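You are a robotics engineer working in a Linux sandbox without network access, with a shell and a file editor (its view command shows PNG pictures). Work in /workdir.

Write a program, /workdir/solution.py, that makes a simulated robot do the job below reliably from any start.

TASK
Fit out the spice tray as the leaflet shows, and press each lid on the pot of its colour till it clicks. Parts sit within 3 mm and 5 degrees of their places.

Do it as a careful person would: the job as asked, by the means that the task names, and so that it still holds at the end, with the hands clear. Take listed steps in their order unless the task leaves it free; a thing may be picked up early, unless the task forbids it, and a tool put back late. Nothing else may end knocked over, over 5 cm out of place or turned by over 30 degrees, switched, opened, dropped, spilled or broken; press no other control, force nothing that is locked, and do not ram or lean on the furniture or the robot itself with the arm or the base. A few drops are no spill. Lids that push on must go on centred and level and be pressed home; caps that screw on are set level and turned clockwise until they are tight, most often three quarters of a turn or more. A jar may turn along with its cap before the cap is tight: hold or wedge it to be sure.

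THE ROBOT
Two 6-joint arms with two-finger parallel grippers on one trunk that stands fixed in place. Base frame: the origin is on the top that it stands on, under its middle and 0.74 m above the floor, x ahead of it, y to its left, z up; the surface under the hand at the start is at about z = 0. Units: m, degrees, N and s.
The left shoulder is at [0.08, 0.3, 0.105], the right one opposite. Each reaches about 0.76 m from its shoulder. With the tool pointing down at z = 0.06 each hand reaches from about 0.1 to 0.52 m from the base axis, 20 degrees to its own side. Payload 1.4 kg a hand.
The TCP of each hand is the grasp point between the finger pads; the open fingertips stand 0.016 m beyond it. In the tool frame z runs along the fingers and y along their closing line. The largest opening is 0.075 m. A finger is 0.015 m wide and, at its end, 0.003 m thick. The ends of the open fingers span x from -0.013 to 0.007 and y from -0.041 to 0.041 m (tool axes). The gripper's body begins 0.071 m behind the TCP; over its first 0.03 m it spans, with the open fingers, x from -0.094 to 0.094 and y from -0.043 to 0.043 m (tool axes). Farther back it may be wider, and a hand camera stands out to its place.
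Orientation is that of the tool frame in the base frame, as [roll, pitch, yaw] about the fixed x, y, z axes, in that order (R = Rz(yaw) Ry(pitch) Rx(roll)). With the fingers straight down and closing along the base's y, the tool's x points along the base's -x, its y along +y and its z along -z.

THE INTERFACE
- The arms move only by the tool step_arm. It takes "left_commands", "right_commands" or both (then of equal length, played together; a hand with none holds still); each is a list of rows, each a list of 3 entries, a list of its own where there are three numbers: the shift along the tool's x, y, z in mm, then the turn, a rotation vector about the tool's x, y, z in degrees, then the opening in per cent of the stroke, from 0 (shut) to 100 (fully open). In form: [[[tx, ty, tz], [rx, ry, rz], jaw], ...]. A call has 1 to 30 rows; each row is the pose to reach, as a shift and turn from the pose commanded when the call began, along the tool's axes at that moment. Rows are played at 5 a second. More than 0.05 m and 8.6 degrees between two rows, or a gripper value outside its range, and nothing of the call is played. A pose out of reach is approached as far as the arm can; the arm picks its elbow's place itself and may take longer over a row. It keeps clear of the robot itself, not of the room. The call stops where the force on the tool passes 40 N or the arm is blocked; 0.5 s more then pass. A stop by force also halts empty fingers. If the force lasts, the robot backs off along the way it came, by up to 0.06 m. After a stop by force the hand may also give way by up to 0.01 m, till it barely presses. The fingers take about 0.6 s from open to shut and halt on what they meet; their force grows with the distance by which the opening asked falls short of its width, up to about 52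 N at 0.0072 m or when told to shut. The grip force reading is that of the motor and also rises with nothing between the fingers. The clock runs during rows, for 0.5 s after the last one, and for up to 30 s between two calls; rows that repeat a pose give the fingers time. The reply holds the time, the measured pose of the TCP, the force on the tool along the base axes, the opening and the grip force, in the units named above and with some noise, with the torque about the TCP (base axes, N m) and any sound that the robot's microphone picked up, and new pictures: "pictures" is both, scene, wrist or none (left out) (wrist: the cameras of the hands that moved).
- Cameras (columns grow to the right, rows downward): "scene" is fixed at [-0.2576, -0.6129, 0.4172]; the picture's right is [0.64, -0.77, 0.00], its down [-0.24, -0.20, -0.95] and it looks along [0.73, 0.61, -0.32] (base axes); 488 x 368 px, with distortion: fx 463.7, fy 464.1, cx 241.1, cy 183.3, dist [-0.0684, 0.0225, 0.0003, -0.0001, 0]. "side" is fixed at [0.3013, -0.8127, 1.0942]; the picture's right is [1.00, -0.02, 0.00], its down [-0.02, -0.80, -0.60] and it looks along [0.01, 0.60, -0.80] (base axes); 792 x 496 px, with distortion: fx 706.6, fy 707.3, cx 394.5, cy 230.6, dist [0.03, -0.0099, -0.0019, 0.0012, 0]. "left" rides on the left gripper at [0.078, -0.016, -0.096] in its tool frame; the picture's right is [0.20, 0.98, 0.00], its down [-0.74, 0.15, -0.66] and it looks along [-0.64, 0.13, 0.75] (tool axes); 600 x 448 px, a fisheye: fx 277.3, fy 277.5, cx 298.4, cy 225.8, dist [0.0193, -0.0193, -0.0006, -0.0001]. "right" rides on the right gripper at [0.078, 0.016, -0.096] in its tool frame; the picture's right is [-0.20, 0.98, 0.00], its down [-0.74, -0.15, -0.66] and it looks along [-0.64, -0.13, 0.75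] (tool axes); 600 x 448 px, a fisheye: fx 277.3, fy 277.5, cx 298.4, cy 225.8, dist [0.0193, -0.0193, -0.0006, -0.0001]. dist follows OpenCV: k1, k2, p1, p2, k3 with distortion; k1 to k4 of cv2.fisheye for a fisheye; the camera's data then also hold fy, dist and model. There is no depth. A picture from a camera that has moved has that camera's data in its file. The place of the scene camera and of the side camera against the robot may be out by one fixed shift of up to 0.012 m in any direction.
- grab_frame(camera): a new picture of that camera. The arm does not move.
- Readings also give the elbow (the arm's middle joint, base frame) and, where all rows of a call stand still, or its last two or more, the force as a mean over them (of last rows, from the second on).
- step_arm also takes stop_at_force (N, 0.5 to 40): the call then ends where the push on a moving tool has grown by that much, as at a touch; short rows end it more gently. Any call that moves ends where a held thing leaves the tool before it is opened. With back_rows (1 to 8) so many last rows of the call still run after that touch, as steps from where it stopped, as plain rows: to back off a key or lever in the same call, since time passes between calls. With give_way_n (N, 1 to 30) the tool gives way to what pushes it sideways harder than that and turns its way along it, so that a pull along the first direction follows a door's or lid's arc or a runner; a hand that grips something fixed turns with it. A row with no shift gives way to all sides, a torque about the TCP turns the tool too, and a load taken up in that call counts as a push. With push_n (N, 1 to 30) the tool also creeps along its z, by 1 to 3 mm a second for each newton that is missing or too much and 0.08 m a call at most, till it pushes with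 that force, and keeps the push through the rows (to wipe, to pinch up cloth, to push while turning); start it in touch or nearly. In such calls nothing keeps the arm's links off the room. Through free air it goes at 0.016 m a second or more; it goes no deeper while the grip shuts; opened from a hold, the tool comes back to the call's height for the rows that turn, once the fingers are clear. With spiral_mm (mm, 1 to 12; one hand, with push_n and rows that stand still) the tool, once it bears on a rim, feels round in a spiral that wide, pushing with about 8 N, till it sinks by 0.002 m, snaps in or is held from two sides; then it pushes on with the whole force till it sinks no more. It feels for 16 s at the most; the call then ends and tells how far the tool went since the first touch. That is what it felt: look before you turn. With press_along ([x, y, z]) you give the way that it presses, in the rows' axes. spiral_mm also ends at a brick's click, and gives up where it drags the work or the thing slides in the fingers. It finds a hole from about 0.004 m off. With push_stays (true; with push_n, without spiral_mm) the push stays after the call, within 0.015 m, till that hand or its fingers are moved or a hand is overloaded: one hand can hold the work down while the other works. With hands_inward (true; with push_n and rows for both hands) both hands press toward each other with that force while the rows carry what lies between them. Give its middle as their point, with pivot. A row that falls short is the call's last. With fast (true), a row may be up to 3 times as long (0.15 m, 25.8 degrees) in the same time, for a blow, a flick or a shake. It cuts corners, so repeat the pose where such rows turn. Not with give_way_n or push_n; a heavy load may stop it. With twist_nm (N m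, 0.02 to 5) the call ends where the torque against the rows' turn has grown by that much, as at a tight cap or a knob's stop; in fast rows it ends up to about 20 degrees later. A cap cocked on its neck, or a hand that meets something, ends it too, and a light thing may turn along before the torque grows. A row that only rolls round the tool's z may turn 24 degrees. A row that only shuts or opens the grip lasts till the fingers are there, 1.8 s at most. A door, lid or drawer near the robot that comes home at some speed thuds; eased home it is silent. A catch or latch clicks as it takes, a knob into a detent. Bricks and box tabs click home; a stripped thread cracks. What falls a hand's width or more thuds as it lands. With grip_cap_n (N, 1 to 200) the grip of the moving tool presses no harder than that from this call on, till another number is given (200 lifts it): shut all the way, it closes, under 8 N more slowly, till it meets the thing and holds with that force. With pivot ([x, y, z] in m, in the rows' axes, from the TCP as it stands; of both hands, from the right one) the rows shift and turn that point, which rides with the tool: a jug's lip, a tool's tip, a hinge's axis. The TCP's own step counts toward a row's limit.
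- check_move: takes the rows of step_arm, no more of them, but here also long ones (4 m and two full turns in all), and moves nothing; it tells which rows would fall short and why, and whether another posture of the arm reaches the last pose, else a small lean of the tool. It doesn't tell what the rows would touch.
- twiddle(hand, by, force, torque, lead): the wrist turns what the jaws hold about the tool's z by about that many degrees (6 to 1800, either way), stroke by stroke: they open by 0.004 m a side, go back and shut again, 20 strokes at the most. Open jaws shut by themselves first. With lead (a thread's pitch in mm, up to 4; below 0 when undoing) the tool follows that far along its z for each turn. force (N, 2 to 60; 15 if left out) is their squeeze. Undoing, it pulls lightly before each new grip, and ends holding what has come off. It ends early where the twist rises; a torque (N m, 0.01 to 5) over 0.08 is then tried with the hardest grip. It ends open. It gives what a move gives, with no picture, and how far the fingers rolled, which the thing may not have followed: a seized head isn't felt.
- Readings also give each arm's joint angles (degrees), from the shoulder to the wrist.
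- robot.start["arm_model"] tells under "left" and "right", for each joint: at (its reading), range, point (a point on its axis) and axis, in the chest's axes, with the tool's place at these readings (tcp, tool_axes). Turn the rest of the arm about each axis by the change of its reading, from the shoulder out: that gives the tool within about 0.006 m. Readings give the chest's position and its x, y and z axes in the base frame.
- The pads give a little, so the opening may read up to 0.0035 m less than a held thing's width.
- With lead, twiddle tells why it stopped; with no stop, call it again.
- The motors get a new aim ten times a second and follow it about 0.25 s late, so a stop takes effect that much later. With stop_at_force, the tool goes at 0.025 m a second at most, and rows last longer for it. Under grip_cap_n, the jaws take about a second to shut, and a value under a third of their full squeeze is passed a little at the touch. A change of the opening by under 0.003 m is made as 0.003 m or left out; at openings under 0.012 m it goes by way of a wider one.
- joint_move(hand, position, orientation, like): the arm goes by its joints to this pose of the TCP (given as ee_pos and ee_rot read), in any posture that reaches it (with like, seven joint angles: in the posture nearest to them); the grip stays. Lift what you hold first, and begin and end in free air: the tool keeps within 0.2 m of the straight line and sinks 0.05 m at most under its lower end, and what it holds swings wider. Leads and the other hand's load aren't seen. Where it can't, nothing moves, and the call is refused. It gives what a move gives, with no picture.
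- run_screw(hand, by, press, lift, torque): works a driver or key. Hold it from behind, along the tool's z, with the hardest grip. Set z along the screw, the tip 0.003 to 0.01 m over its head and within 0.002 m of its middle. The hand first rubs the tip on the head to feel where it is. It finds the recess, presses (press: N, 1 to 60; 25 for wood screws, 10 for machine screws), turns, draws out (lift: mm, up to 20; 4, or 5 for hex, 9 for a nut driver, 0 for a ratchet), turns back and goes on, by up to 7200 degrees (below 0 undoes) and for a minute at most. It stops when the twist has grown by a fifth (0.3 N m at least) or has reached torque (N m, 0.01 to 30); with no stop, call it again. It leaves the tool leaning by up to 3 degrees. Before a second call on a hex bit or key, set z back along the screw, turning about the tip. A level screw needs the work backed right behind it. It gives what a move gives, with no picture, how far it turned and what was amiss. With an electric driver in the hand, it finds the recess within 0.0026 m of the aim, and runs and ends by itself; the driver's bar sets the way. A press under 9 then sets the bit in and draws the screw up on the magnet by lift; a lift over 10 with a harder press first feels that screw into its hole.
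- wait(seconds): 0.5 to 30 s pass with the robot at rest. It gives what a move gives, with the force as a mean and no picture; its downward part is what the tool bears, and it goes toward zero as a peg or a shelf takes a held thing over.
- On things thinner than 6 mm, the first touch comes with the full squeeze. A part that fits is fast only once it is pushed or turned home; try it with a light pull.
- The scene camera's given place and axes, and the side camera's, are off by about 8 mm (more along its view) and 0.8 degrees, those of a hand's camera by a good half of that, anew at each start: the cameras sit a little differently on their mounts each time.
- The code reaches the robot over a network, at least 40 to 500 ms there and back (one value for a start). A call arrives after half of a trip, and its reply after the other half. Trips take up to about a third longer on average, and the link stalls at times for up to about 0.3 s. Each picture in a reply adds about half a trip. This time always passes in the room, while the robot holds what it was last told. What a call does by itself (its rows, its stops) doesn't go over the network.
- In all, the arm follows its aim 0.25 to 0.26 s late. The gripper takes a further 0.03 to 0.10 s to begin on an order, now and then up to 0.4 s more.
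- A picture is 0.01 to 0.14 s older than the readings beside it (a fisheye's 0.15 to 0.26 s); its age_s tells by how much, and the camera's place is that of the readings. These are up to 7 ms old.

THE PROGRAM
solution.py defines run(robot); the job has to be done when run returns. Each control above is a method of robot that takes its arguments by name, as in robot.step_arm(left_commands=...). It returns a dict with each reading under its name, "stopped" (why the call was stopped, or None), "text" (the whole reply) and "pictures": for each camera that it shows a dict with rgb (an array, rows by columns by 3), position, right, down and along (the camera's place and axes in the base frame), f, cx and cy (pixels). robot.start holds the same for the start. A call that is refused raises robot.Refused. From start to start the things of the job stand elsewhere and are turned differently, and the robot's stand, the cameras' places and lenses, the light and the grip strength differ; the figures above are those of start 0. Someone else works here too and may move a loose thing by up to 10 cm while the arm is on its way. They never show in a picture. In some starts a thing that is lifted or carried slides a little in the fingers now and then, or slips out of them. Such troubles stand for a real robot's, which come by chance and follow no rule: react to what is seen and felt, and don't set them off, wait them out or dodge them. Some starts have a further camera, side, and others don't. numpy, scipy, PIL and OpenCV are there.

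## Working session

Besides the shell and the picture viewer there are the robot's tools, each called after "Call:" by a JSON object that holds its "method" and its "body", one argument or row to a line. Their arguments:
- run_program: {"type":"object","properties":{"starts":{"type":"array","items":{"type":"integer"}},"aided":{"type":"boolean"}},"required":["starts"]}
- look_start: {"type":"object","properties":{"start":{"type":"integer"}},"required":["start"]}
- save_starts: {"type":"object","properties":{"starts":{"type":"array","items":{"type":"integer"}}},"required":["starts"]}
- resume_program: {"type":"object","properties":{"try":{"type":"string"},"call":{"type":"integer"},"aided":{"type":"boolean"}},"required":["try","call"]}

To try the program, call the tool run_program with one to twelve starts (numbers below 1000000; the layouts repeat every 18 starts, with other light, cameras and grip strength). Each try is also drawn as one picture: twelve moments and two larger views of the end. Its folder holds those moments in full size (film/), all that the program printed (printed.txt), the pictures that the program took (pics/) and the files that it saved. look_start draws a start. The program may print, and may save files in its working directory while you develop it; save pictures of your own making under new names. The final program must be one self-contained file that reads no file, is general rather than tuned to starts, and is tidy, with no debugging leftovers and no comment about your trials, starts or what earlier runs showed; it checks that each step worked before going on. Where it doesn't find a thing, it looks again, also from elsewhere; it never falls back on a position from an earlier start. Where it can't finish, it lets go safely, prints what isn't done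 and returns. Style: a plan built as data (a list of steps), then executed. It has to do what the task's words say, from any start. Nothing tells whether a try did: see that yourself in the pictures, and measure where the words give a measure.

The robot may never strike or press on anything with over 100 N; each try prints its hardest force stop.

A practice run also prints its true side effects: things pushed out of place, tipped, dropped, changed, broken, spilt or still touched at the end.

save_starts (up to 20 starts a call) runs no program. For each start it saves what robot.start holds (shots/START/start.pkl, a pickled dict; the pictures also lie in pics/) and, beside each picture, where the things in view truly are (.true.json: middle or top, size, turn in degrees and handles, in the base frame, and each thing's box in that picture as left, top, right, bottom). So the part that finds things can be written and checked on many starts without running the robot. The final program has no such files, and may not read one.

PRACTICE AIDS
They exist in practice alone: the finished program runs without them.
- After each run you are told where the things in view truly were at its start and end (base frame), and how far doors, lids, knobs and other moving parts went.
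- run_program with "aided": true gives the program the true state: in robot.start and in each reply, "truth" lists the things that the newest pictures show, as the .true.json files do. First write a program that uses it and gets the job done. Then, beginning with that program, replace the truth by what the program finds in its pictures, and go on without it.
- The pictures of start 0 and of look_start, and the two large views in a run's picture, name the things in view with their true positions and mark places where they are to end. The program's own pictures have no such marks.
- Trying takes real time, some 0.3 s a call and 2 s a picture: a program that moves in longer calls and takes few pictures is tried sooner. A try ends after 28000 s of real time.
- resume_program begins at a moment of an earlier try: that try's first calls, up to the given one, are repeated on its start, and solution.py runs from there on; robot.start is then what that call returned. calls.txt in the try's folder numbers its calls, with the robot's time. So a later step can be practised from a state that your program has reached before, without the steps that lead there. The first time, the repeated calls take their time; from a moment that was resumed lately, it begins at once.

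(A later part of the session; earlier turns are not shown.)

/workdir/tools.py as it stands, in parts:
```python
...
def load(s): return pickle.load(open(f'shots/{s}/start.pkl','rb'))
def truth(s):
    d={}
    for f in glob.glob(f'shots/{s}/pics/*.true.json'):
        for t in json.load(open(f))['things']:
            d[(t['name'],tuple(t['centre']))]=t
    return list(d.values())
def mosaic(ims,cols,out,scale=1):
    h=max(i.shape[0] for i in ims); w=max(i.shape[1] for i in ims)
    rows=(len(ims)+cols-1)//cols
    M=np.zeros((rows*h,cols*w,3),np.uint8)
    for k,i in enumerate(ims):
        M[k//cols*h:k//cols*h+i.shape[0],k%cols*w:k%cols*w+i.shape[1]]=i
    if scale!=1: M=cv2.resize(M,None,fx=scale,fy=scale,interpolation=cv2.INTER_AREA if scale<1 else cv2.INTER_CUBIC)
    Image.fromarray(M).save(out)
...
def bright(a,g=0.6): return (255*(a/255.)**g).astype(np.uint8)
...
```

```bash
cd /workdir; ls; cat src/a_geometry.py; cat tools.py
```

```text
dev
pics
runs
shots
solution.py
src
start0
tools.py
"""Fit out the spice tray: dividers, pots and lids, in the order of the leaflet.

The hands' cameras find every part by fitting solid models to the pictures.  Each
camera is calibrated against its own fingertips and each arm against the tray, and
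the last centimetres of every move are steered by what the camera shows.
Lengths are in metres and angles in radians unless a name or a comment says otherwise.
"""
from dataclasses import dataclass, field

import cv2
import numpy as np
from scipy.optimize import least_squares
from scipy.spatial.transform import Rotation

MM = 1e-3
DEG = np.pi / 180
X, Y, Z = np.eye(3)


class Setback(Exception):
    """A step did not work out; it may be tried again."""


# ---------------------------------------------------------------- poses
# A pose is a 4 x 4 matrix.  All helpers also take stacks of them.

def norm(v):
    return np.linalg.norm(v, axis=-1)


def unit(v):
    return v / (norm(v)[..., None] + 1e-12)


def dot(a, b):
    return (a * b).sum(-1)


def shift(offset):
    offset = np.asarray(offset, float)
    pose = np.zeros(offset.shape[:-1] + (4, 4)) + np.eye(4)
    pose[..., :3, 3] = offset
    return pose


def turn(axis, angle, centre=(0, 0, 0)):
    """The turn by an angle about the line through a centre."""
    vector = np.asarray(axis) * np.asarray(angle, float)[..., None]
    pose = np.zeros(vector.shape[:-1] + (4, 4)) + np.eye(4)
    matrices = Rotation.from_rotvec(vector.reshape(-1, 3)).as_matrix()
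    pose[..., :3, :3] = matrices.reshape(vector.shape + (3,))
    return shift(centre) @ pose @ shift(-np.asarray(centre))


def inverse(pose):
    return np.linalg.inv(pose)


def origin(pose):
    return pose[..., :3, 3]


def rotate(pose, vector):
    return (pose[..., :3, :3] @ np.asarray(vector, float)[..., None])[..., 0]


def carry(pose, points):
    """Points (n x 3) of a pose's frame, in the outer frame."""
    return points @ np.swapaxes(pose[..., :3, :3], -1, -2) + origin(pose)[..., None, :]


def frame(axes, position):
    pose = shift(position)
    pose[:3, :3] = Rotation.from_matrix(axes).as_matrix()
    return pose


def from_step(step):
    """The pose for a shift and a rotation vector, six numbers in all."""
    return shift(step[:3]) @ turn(step[3:], 1.0)


def to_step(pose):
    return np.r_[origin(pose), Rotation.from_matrix(pose[:3, :3]).as_rotvec()]


def blend(start, end, share):
    """The pose a share of the straight way from start to end."""
    return start @ from_step(share * to_step(inverse(start) @ end))


def angle_about(axis, a, b):
    return np.arctan2(dot(axis, np.cross(a, b)), dot(a, b) - dot(a, axis) * dot(b, axis))


def tilt_of(pose):
    return np.arccos(np.clip(pose[..., 2, 2], -1, 1))


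def heading(vector):
    return np.arctan2(vector[..., 1], vector[..., 0])


def grid(*axes):
    """All combinations of the given values, as one flat array for each argument."""
    return [a.ravel() for a in np.meshgrid(*axes, indexing="ij")]


FINGERS_DOWN = turn(Y, np.pi)


# ---------------------------------------------------------------- kinematics

class Chain:
    """Closed-form kinematics of an arm: a swivel, three parallel hinges and a wrist."""

    def __init__(self, start, side):
        model = start["arm_model"][side]
        chest = frame(np.array(start["chest axes"]).T, start["chest position"])
        used = [i for i, (low, high) in enumerate(model["range"]) if high > low]
        self.rest = np.radians(model["at"])[used]
        self.range = np.radians(model["range"])[used]
        self.points = carry(chest, np.array(model["point"])[used])
        self.axes = unit(rotate(chest, np.array(model["axis"])[used]))
        self.tool = chest @ frame(np.array(model["tool_axes"]).T, model["tcp"])
        self.base = self.points[0] * [1, 1, 0]
        self.wrist = self.points[4] + self.axes[4] * dot(self.points[5] - self.points[4],
                                                         self.axes[4])

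    def link(self, joints, count):
        """How the part of the arm behind so many joints has moved from its rest."""
        pose = np.eye(4)
        for i in range(count):
            pose = pose @ turn(self.axes[i], joints[..., i] - self.rest[i], self.points[i])
        return pose

    def forward(self, joints):
        return self.link(joints, 6) @ self.tool

    def solve(self, pose):
        """The joint angles for a pose; beyond reach, the elbow's are out of range."""
        swivel, hinge, _, _, bend, roll = self.axes
        shoulder, elbow, cuff = self.points[1:4]
        motion = pose @ inverse(self.tool)
        wrist = rotate(motion, self.wrist) + origin(motion)
        first = angle_about(swivel, self.wrist - self.base, wrist - self.base)
        motion = turn(swivel, -first, self.base) @ motion
        wrist = rotate(motion, self.wrist) + origin(motion)
        pointing = rotate(motion, roll)
        fifth = (np.arcsin(np.clip(dot(pointing, hinge), -1, 1)) - np.arcsin(dot(roll, hinge))
                 ) * np.sign(dot(np.cross(bend, roll), hinge))
        pitch = angle_about(hinge, roll, pointing)
        sixth = angle_about(roll, rotate(inverse(motion), hinge), rotate(turn(bend, -fifth), hinge))
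        span = wrist - rotate(turn(hinge, pitch), self.wrist - cuff) - shoulder
        upper, fore = elbow - shoulder, cuff - elbow
        cosine = (norm(span) ** 2 - norm(upper) ** 2 - norm(fore) ** 2) / (
            2 * norm(upper) * norm(fore))
        third = np.arccos(np.clip(cosine, -1, 1)) - angle_about(hinge, upper, fore)
        second = angle_about(hinge, upper + rotate(turn(hinge, third), fore), span)
        fourth = pitch - second - third
        third = np.where(abs(cosine) < 1, third, -np.pi)
        return self.rest + np.stack([first, second, third, fourth, fifth, sixth], -1)

    def margin(self, joints):
        """How far the nearest joint is from its end."""
        return np.minimum(joints - self.range[:, 0], self.range[:, 1] - joints).min(-1)


import pickle, json, numpy as np, cv2, glob, os
from PIL import Image
def load(s): return pickle.load(open(f'shots/{s}/start.pkl','rb'))
def truth(s):
    d={}
    for f in glob.glob(f'shots/{s}/pics/*.true.json'):
        for t in json.load(open(f))['things']:
            d[(t['name'],tuple(t['centre']))]=t
    return list(d.values())
def mosaic(ims,cols,out,scale=1):
    h=max(i.shape[0] for i in ims); w=max(i.shape[1] for i in ims)
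    rows=(len(ims)+cols-1)//cols
    M=np.zeros((rows*h,cols*w,3),np.uint8)
    for k,i in enumerate(ims):
        M[k//cols*h:k//cols*h+i.shape[0],k%cols*w:k%cols*w+i.shape[1]]=i
    if scale!=1: M=cv2.resize(M,None,fx=scale,fy=scale,interpolation=cv2.INTER_AREA if scale<1 else cv2.INTER_CUBIC)
    Image.fromarray(M).save(out)
def log(run):
    f=glob.glob(f'/workdir/runs/{run}*/log.pkl')[0]
    return pickle.load(open(f,'rb'))
def bright(a,g=0.6): return (255*(a/255.)**g).astype(np.uint8)
def crop(a,box,s):
    x0,y0,x1,y1=box; return cv2.resize(a[y0:y1,x0:x1],None,fx=s,fy=s,interpolation=cv2.INTER_CUBIC)
```

```bash
cd /workdir; cat dev/rig.py; cat dev/vis.py; ls dev runs runs/005* shots/0 shots/0/pics
```

```text
import numpy as np, pickle
from kin import *
class Rig:
    def __init__(s,robot):
        s.robot=robot; s.K={h:Kin(robot.start,h) for h in ('left','right')}; s.r=robot.start; s.C={}; s.LOG=[('start',None,None,robot.start)]; s.jaw={'left':100,'right':100}
    def E(s,h): return T(RR(s.r[h+'_ee_rot']),s.r[h+'_ee_pos'])
    def log(s,tag,h,r):
        s.r=r; s.LOG.append((tag,h,s.C.get(h),r)); e=s.E(h)
        print(len(s.LOG)-1,h[0],tag,np.round((e[:3,3]-s.C[h][:3,3])*1000,1),'p',np.round(e[:3,3]*1000,1),r[h+'_contact_force'],'w',r[h+'_gripper_width'],r[h+'_grip_force'],r['stopped'] or '',[v for k,v in r.items() if 'reach' in k] or '')
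    def jm(s,h,G):
        r=s.robot.joint_move(hand=h,position=list(G[:3,3]),orientation=list(Rot.from_matrix(G[:3,:3]).as_euler('xyz',degrees=True))); s.C[h]=G; s.log('jm',h,r)
    def play(s,h,Gs,jaw=None,pics=None,tag='',**kw):
        rows=[]
        if jaw is not None: s.jaw[h]=jaw
        for G in Gs:
            D=inv(s.C[h])@G; rows.append([list(D[:3,3]*1000),list(np.degrees(logR(D[:3,:3]))),s.jaw[h]])
        kw[h+'_commands']=rows
        if pics: kw['pictures']=pics
        r=s.robot.step_arm(**kw); s.C[h]=Gs[-1]; s.log(tag,h,r); return r
    def go(s,h,G,jaw=None,pics='wrist',tag='',**kw):
        K=s.K[h]; q0,_=K.ik(s.C[h]); q1,ok=K.ik(G)
        if not ok or K.margin(q1)<1: print('unreachable',tag,G[:3,3]); return
        d=np.linalg.norm(G[:3,3]-s.C[h][:3,3]); a=np.degrees(np.linalg.norm(logR(G[:3,:3]@s.C[h][:3,:3].T)))
        n=int(max(1,np.ceil(d/0.025),np.ceil(a/7)))
        return s.play(h,[K.fk(q0+(q1-q0)*k/n) for k in range(1,n+1)]+[G]*2,jaw,pics,tag,**kw)
    def grab(s,cam,tag=''):
        r=s.robot.grab_frame(camera=cam); s.LOG.append((tag,cam,None,r)); print(len(s.LOG)-1,'grab',cam,tag,list(r)[:6]); return r
    def save(s): pickle.dump(s.LOG,open('log.pkl','wb'))
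def P(p,yaw=0,pitch=0,roll=0): return T(down(yaw,pitch,roll),p)
import numpy as np, cv2
from kin import *
class View:
    def __init__(s,p):
        s.rgb=p['rgb']; s.f=np.array([p['f'],p['fy']]); s.c=np.array([p['cx'],p['cy']]); s.k=np.array(p['dist']); s.fish=p['model']=='fisheye'
        s.C=T(ortho(np.c_[p['right'],p['down'],p['along']]),p['position'])
        s.img=cv2.GaussianBlur(s.rgb.astype(np.float32),(0,0),0.6)
    def proj(s,P):
        r=np.hypot(P[...,0],P[...,1])+1e-12; t=np.arctan2(r,P[...,2]); t2=t*t; k=s.k
        d=t*(1+t2*(k[0]+t2*(k[1]+t2*(k[2]+t2*k[3]))))
        return P[...,:2]*(d/r)[...,None]*s.f+s.c
    def ray(s,uv):
        m=(np.asarray(uv,float)-s.c)/s.f; d=np.linalg.norm(m,axis=-1)+1e-12; t=d.copy(); k=s.k
        for i in range(12):
            t2=np.minimum(t,1.5)**2; t=d/(1+t2*(k[0]+t2*(k[1]+t2*(k[2]+t2*k[3]))))
        return np.concatenate([m*(np.sin(t)/d)[...,None],np.cos(t)[...,None]],-1)
    def sample(s,uv,img=None):
        img=s.img if img is None else img
        u=np.asarray(uv,np.float32); sh=u.shape[:-1]; u=u.reshape(-1,sh[-1],2)
        o=cv2.remap(img,u[...,0],u[...,1],cv2.INTER_LINEAR,borderMode=cv2.BORDER_REPLICATE)
        return o.reshape(sh+img.shape[2:])
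def draw(v,pts,out,scale=3,box=None,gamma=0.7):
    from PIL import Image
    a=(255*(v.rgb/255.)**gamma).astype(np.uint8)
    x0,y0,x1,y1=box or (0,0,a.shape[1],a.shape[0])
    a=cv2.resize(a[y0:y1,x0:x1],None,fx=scale,fy=scale,interpolation=cv2.INTER_CUBIC)
    for uv,col in pts:
        for u in np.reshape(uv,(-1,2)):
            if np.all(np.abs(u)<5000): cv2.circle(a,(int(round((u[0]-x0+.5)*scale-.5)),int(round((u[1]-y0+.5)*scale-.5))),1,col,-1)
    if out: Image.fromarray(a).save(out)
    return a
def seg(a,b,step=0.003):
    a=np.array(a,float); b=np.array(b,float); n=max(2,int(np.linalg.norm(b-a)/step))
    t=(np.arange(n)+.5)/n
    return a+(b-a)*t[:,None],np.tile((b-a)/np.linalg.norm(b-a),(n,1))
dev:
__pycache__
fing.pkl
fingerba.py
kin.py
rig.py
vis.py

runs:
002_start13
003_start0
004_start0
005_start0

runs/005_start0:
calls.txt
film
film.png
log.pkl
pics
printed.txt
solution.py

shots/0:
pics
start.pkl

shots/0/pics:
000_left.json
000_left.png
000_left.true.json
000_right.json
000_right.png
000_right.true.json
000_scene.json
000_scene.png
000_scene.true.json
000_side.json
000_side.png
000_side.true.json
```

View /workdir/start0/pics/000_side.png

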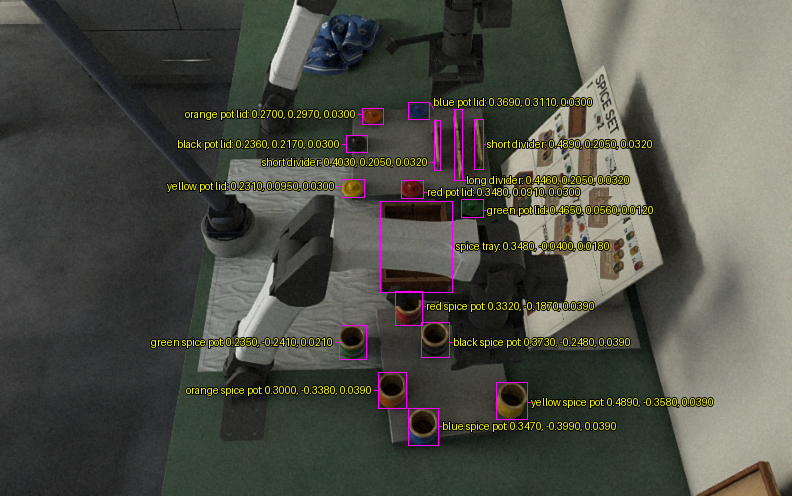

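```bash
cd /workdir; python -c "
from tools import *
ims=[]
for s in (0,4,14):
    st=load(s)
    ims+= [bright(st['pictures']['left']['rgb'],.8),bright(st['pictures']['right']['rgb'],.8), st['pictures']['scene']['rgb']]
mosaic(ims,3,'pics/m.png')
for s in (0,4):
    for t in truth(s): print(s,t['name'],t['centre'],t['size'],t.get('yaw'),t.get('tilt'))
print(load(0).keys()); print({k:v for k,v in load(0)['pictures']['left'].items() if k!='rgb'})
print(load(0)['arm_model']['left'])
"; cat dev/fingerba.py
```

```text
0 spice tray [0.348, -0.04, 0.018] [0.182, 0.126, 0.036] -90.0 0
0 long divider [0.446, 0.205, 0.032] [0.171, 0.004, 0.028] -90.0 0
0 short divider [0.403, 0.205, 0.032] [0.115, 0.004, 0.028] -90.0 0
0 short divider [0.489, 0.205, 0.032] [0.115, 0.004, 0.028] -90.0 0
0 red spice pot [0.332, -0.187, 0.039] [0.044, 0.044, 0.042] 176.0 0
0 yellow spice pot [0.489, -0.358, 0.039] [0.044, 0.044, 0.042] 177.0 0
0 green spice pot [0.235, -0.241, 0.021] [0.044, 0.044, 0.042] 114.0 0
0 blue spice pot [0.347, -0.399, 0.039] [0.044, 0.044, 0.042] 8.0 0
0 orange spice pot [0.3, -0.338, 0.039] [0.044, 0.044, 0.042] 162.0 0
0 black spice pot [0.373, -0.248, 0.039] [0.044, 0.044, 0.042] -83.0 0
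0 red pot lid [0.348, 0.091, 0.03] [0.044, 0.044, 0.023] 81.0 0
0 yellow pot lid [0.231, 0.095, 0.03] [0.044, 0.044, 0.023] 169.0 0
0 green pot lid [0.465, 0.056, 0.012] [0.044, 0.044, 0.023] -142.0 0
0 blue pot lid [0.369, 0.311, 0.03] [0.044, 0.044, 0.023] -132.0 0
0 orange pot lid [0.27, 0.297, 0.03] [0.044, 0.044, 0.023] -104.0 0
0 black pot lid [0.236, 0.217, 0.03] [0.044, 0.044, 0.023] 63.0 0
4 spice tray [0.343, -0.035, 0.018] [0.182, 0.126, 0.036] -94.0 0
4 long divider [0.444, 0.21, 0.032] [0.171, 0.004, 0.028] -88.0 0
4 short divider [0.401, 0.208, 0.032] [0.115, 0.004, 0.028] -88.0 0
4 short divider [0.487, 0.212, 0.032] [0.115, 0.004, 0.028] -88.0 0
4 red spice pot [0.235, -0.275, 0.021] [0.044, 0.044, 0.042] -2.0 0
4 yellow spice pot [0.494, -0.403, 0.029] [0.044, 0.044, 0.042] -156.0 31
4 green spice pot [0.36, -0.216, 0.039] [0.044, 0.044, 0.042] -64.0 0
4 blue spice pot [0.404, -0.37, 0.039] [0.044, 0.044, 0.042] -29.0 0
4 orange spice pot [0.454, -0.212, 0.039] [0.044, 0.044, 0.042] 37.0 0
4 black spice pot [0.217, -0.173, 0.022] [0.044, 0.044, 0.042] 88.0 90
4 red pot lid [0.356, 0.128, 0.03] [0.044, 0.044, 0.023] 47.0 0
4 yellow pot lid [0.272, 0.109, 0.03] [0.044, 0.044, 0.023] -124.0 0
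4 green pot lid [0.336, 0.206, 0.03] [0.044, 0.044, 0.023] -88.0 0
4 blue pot lid [0.333, 0.281, 0.03] [0.044, 0.044, 0.023] -88.0 0
4 orange pot lid [0.428, 0.341, 0.021] [0.044, 0.044, 0.023] -104.0 56
4 black pot lid [0.26, 0.202, 0.03] [0.044, 0.044, 0.023] -88.0 0
dict_keys(['stopped', 'text', 'clock', 'left_ee_pos', 'left_ee_rot', 'left_contact_force', 'left_ft_torque', 'left_gripper_width', 'left_grip_force', 'left_joint angles', 'left_elbow', 'right_ee_pos', 'right_ee_rot', 'right_contact_force', 'right_ft_torque', 'right_gripper_width', 'right_grip_force', 'right_joint angles', 'right_elbow', 'chest position', 'chest axes', 'pictures', 'arm_model'])
{'position': array([0.3203, 0.2812, 0.2147]), 'right': array([-0.2024,  0.9793,  0.0033]), 'down': array([0.7567, 0.1543, 0.6354]), 'along': array([ 0.6218,  0.1311, -0.7722]), 'f': 277.3, 'cx': 298.4, 'cy': 225.8, 'fy': 277.5, 'dist': array([ 0.0193, -0.0193, -0.0006, -0.0001]), 'model': 'fisheye', 'age_s': 0.242}
{'at': [0.37, 25.76, 0.0, 75.4, 80.52, 89.81, 0.37], 'range': [[-148.0, 173.0], [-88.0, 118.0], [0.0, 0.0], [2.0, 175.0], [-88.0, 88.0], [2.0, 178.0], [-118.0, 118.0]], 'point': [[0.06, 0.3, -0.0409], [0.08, 0.2998, 0.0], [0.08, 0.2998, 0.0], [0.1947, 0.2991, 0.2378], [0.4467, 0.2975, 0.2492], [0.484, 0.2972, 0.1741], [0.4435, 0.2974, 0.14]], 'axis': [[0.0, 0.0, -1.0], [0.0065, 1.0, 0.0], [0.0, 0.0, 0.0], [0.0065, 1.0, 0.0], [0.0065, 1.0, 0.0], [0.9996, -0.0065, -0.0293], [0.0293, 0.0031, 0.9996]], 'slides': [False, False, False, False, False, False, False], 'tcp': [0.3957, 0.297, 0.0103], 'tool_axes': [[-0.9996, 0.0001, 0.0293], [0.0, 1.0, -0.0031], [-0.0293, -0.0031, -0.9996]]}
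import sys; sys.path.insert(0,'dev'); sys.path.insert(0,'.')
from vis import *; from tools import *
from scipy.optimize import least_squares
np.set_printoptions(precision=2,suppress=True,linewidth=200)
L=log('005')
def M0(h,r,v): return inv(T(RR(r[h+'_ee_rot']),r[h+'_ee_pos']))@v.C
D=[]  # view, width, mount id, nominal mount
for k,(h,idx) in enumerate((('left',(4,5,6,7)),('right',(27,28,29,30)))):
    for i in idx:
        v=View(L[i][3]['pictures'][h]); D.append((v,L[i][3][h+'_gripper_width'],k))
MN=[]
for s in range(18):
    st=load(s)
    for h in ('left','right'):
        v=View(st['pictures'][h]); D.append((v,0.075,len(MN))); MN.append(M0(h,st,v))
for h in (0,1):
    m=np.array(MN[h::2]); print('nominal',m[:,:3,3].mean(0)*1000,m[:,:3,3].std(0)*1000,np.degrees(np.std([logR(a[:3,:3].T@m[0][:3,:3]) for a in m],0)))
def mount(k,x): return T(rv(x[3:])@MN[k][:3,:3],MN[k][:3,3]+x[:3])
v=D[0][0]
tips=np.array([[6.5,-38.7,16],[6.5,38.7,16]])/1e3
x=least_squares(lambda x:(v.proj(ap(inv(mount(0,np.r_[x,0,0,0])),tips))-[[235,182.5],[379.7,207.2]]).ravel(),np.zeros(3)).x; print(x*1000)
M=mount(0,np.r_[x,0,0,0])
def back(uv,ax,val):
    d=M[:3,:3]@v.ray(uv); return (M[:3,3]+d*(val/1e3-M[ax,3])/d[ax])*1e3
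lines=[]
for s,outer,inner in ((-1,[(232.5,182.5),(211,215),(136,286),(129,304)],[(237.3,183),(236,195),(211,355)]),(1,[(381.5,207.5),(401,241),(449,300),(468,350)],[(378,207.3),(371,221),(360,338)])):
    a=np.array([back(u,0,6.5) for u in outer]); b=np.array([back(u,1,s*37.5) for u in inner])
    V=np.r_[a[::-1],b]; V[:,1]=s*V[:,1]-37.5; lines.append(V); print(V)
V0=np.array(lines)/1e3
FR=np.concatenate([np.c_[np.full(n,i),(np.arange(n)+.5)/n*(1-2*m)+m] for i,(n,m) in enumerate([(8,.1),(18,.05),(12,.08),(2,.2),(5,.1),(22,.03)])])
def pts(V,w,k):
    if k%2: V=V[::-1]
    P=[];Dd=[]
    for s,Vs in zip((-1,1),V):
        U=Vs*[1,s,1]+[0,s*w/2,0]; i=FR[:,0].astype(int); P.append(U[i]+(U[i+1]-U[i])*FR[:,1:]); Dd.append((U[i+1]-U[i])*-s)
    Dd=np.concatenate(Dd); return np.concatenate(P),Dd/np.linalg.norm(Dd,axis=1)[:,None]
def frame(v,X,P,Dd):
    uv=v.proj(ap(X,P)); t=v.proj(ap(X,P+1e-4*Dd))-uv; t/=np.linalg.norm(t,axis=1)[:,None]; return uv,t,np.c_[t[:,1],-t[:,0]]
def gm(v):
    ref=np.median(v.img[425:445,270:330].reshape(-1,3),0); im=v.img/ref*ref.mean(); l=im.mean(2)
    return (np.exp(-((im.max(2)-im.min(2))/(3+.1*l))**2)*np.clip((3.0*ref.mean()-l)/ref.mean(),0,1)).astype(np.float32)
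X=np.zeros((36,6)); g=np.arange(-15,15.1,1.25)/1e3; G=np.stack(np.meshgrid(g,g,g),-1).reshape(-1,3)
for v,w,k in D[8:]:
    P,Dd=pts(V0,w,k); uv,t,n=frame(v,inv(MN[k]),P,Dd); U=v.proj((P[None]-G[:,None]-MN[k][:3,3])@MN[k][:3,:3]); F=gm(v)
    sc=(v.sample(U-2.5*n,F)-v.sample(U+2.5*n,F)).mean(1); X[k,:3]=G[sc.argmax()]
V=V0.copy()
for rng in (4,3,3,2,2,2,1.5,1.5):
    OB=[]
    for v,w,k in D:
        P,Dd=pts(V,w,k); uv,t,n=frame(v,inv(mount(k,X[k])),P,Dd)
        s=np.arange(-rng-1,rng+1.01,.25); g=uv[:,None]+s[None,:,None]*n[:,None]; pr=sum(v.sample(g+a*t[:,None]) for a in (-1,0,1))/3
        gr=np.linalg.norm(pr[:,4:]-pr[:,:-4],axis=2); s=s[2:-2]
        kk=np.clip((gr*np.exp(-.5*(s/rng)**2)).argmax(1),1,len(s)-2); i=np.arange(len(kk)); y0,y1,y2=gr[i,kk-1],gr[i,kk],gr[i,kk+1]
        off=s[kk]+.25*np.clip(.5*(y0-y2)/np.minimum(y0-2*y1+y2,-1e-6),-2,2)
        wt=np.clip((y1-3)/10,0,1)
        if w<.03: wt*=np.tile(FR[:,0]<3,2)
        OB.append((uv+off[:,None]*n,n,wt))
    def res(z):
        V=z[:V0.size].reshape(V0.shape); Xs=z[V0.size:].reshape(-1,6); out=[]
        for j,((v,w,k),(ob,n,wt)) in enumerate(zip(D,OB)):
            r=((ob-v.proj(ap(inv(mount(k,Xs[k])),pts(V,w,k)[0])))*n).sum(1); out.append(r)
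        return np.concatenate(out)
    z=np.r_[V.ravel(),X.ravel()]; z0=np.r_[V0.ravel(),np.zeros(216)]; sg=np.r_[np.full(V0.size,.003),np.tile([.005]*3+[.008]*3,36)]
    S=sg[:V0.size].reshape(V0.shape); S[:,3:5,2]=.0001; S[:,3:5,0]=.0002; z0[:V0.size].reshape(V0.shape)[:,3:5,2]=.016; z0[:V0.size].reshape(V0.shape)[:,3:5,0]=.0065
    S[:,4,1]=.0002; z0[:V0.size].reshape(V0.shape)[:,4,1]=0
    wt=np.concatenate([o[2]*(4 if j<8 else 1) for j,o in enumerate(OB)]); r=res(z); Jm=np.zeros((len(r),len(z)))
    for j in range(V0.size): e=z.copy(); e[j]+=1e-6; Jm[:,j]=(res(e)-r)/1e-6
    kk=np.concatenate([np.full(len(o[2]),d[2]) for o,d in zip(OB,D)])
    for j in range(6):
        e=z.copy(); e[V0.size+j::6]+=1e-6; Jm[np.arange(len(r)),V0.size+6*kk+j]=(res(e)-r)/1e-6
    d=np.zeros(len(z))
    for it in range(8):
        rr=r+Jm@d; ww=wt/(1+(rr/(.3*rng/1.5))**2)/.4**2
        d=np.linalg.solve(Jm.T@(Jm*ww[:,None])+np.diag(sg**-2.),-Jm.T@(ww*r)-(z-z0)/sg**2)
    z+=d; V=z[:V0.size].reshape(V0.shape); X=z[V0.size:].reshape(-1,6); r=res(z); print(rng,np.median(abs(r[wt>.7])),np.mean(abs(r[wt>.7])<.7))
print(np.round(V*1000,2).tolist()); Y=np.c_[X[:,:3]*1000,np.degrees(X[:,3:])]; print(np.c_[Y[::2],Y[1::2]]); print(Y[::2].mean(0),Y[1::2].mean(0),Y.std(0))
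pickle.dump((V,X),open('dev/fing.pkl','wb'))
mosaic([draw(v,[(v.proj(ap(inv(mount(k,X[k])),pts(V,w,k)[0])),(0,255,0))],None,2,(110,160,500,380),.5) for v,w,k in [D[i] for i in (0,2,5,11,21,30)]],2,'/tmp/a.png')
```

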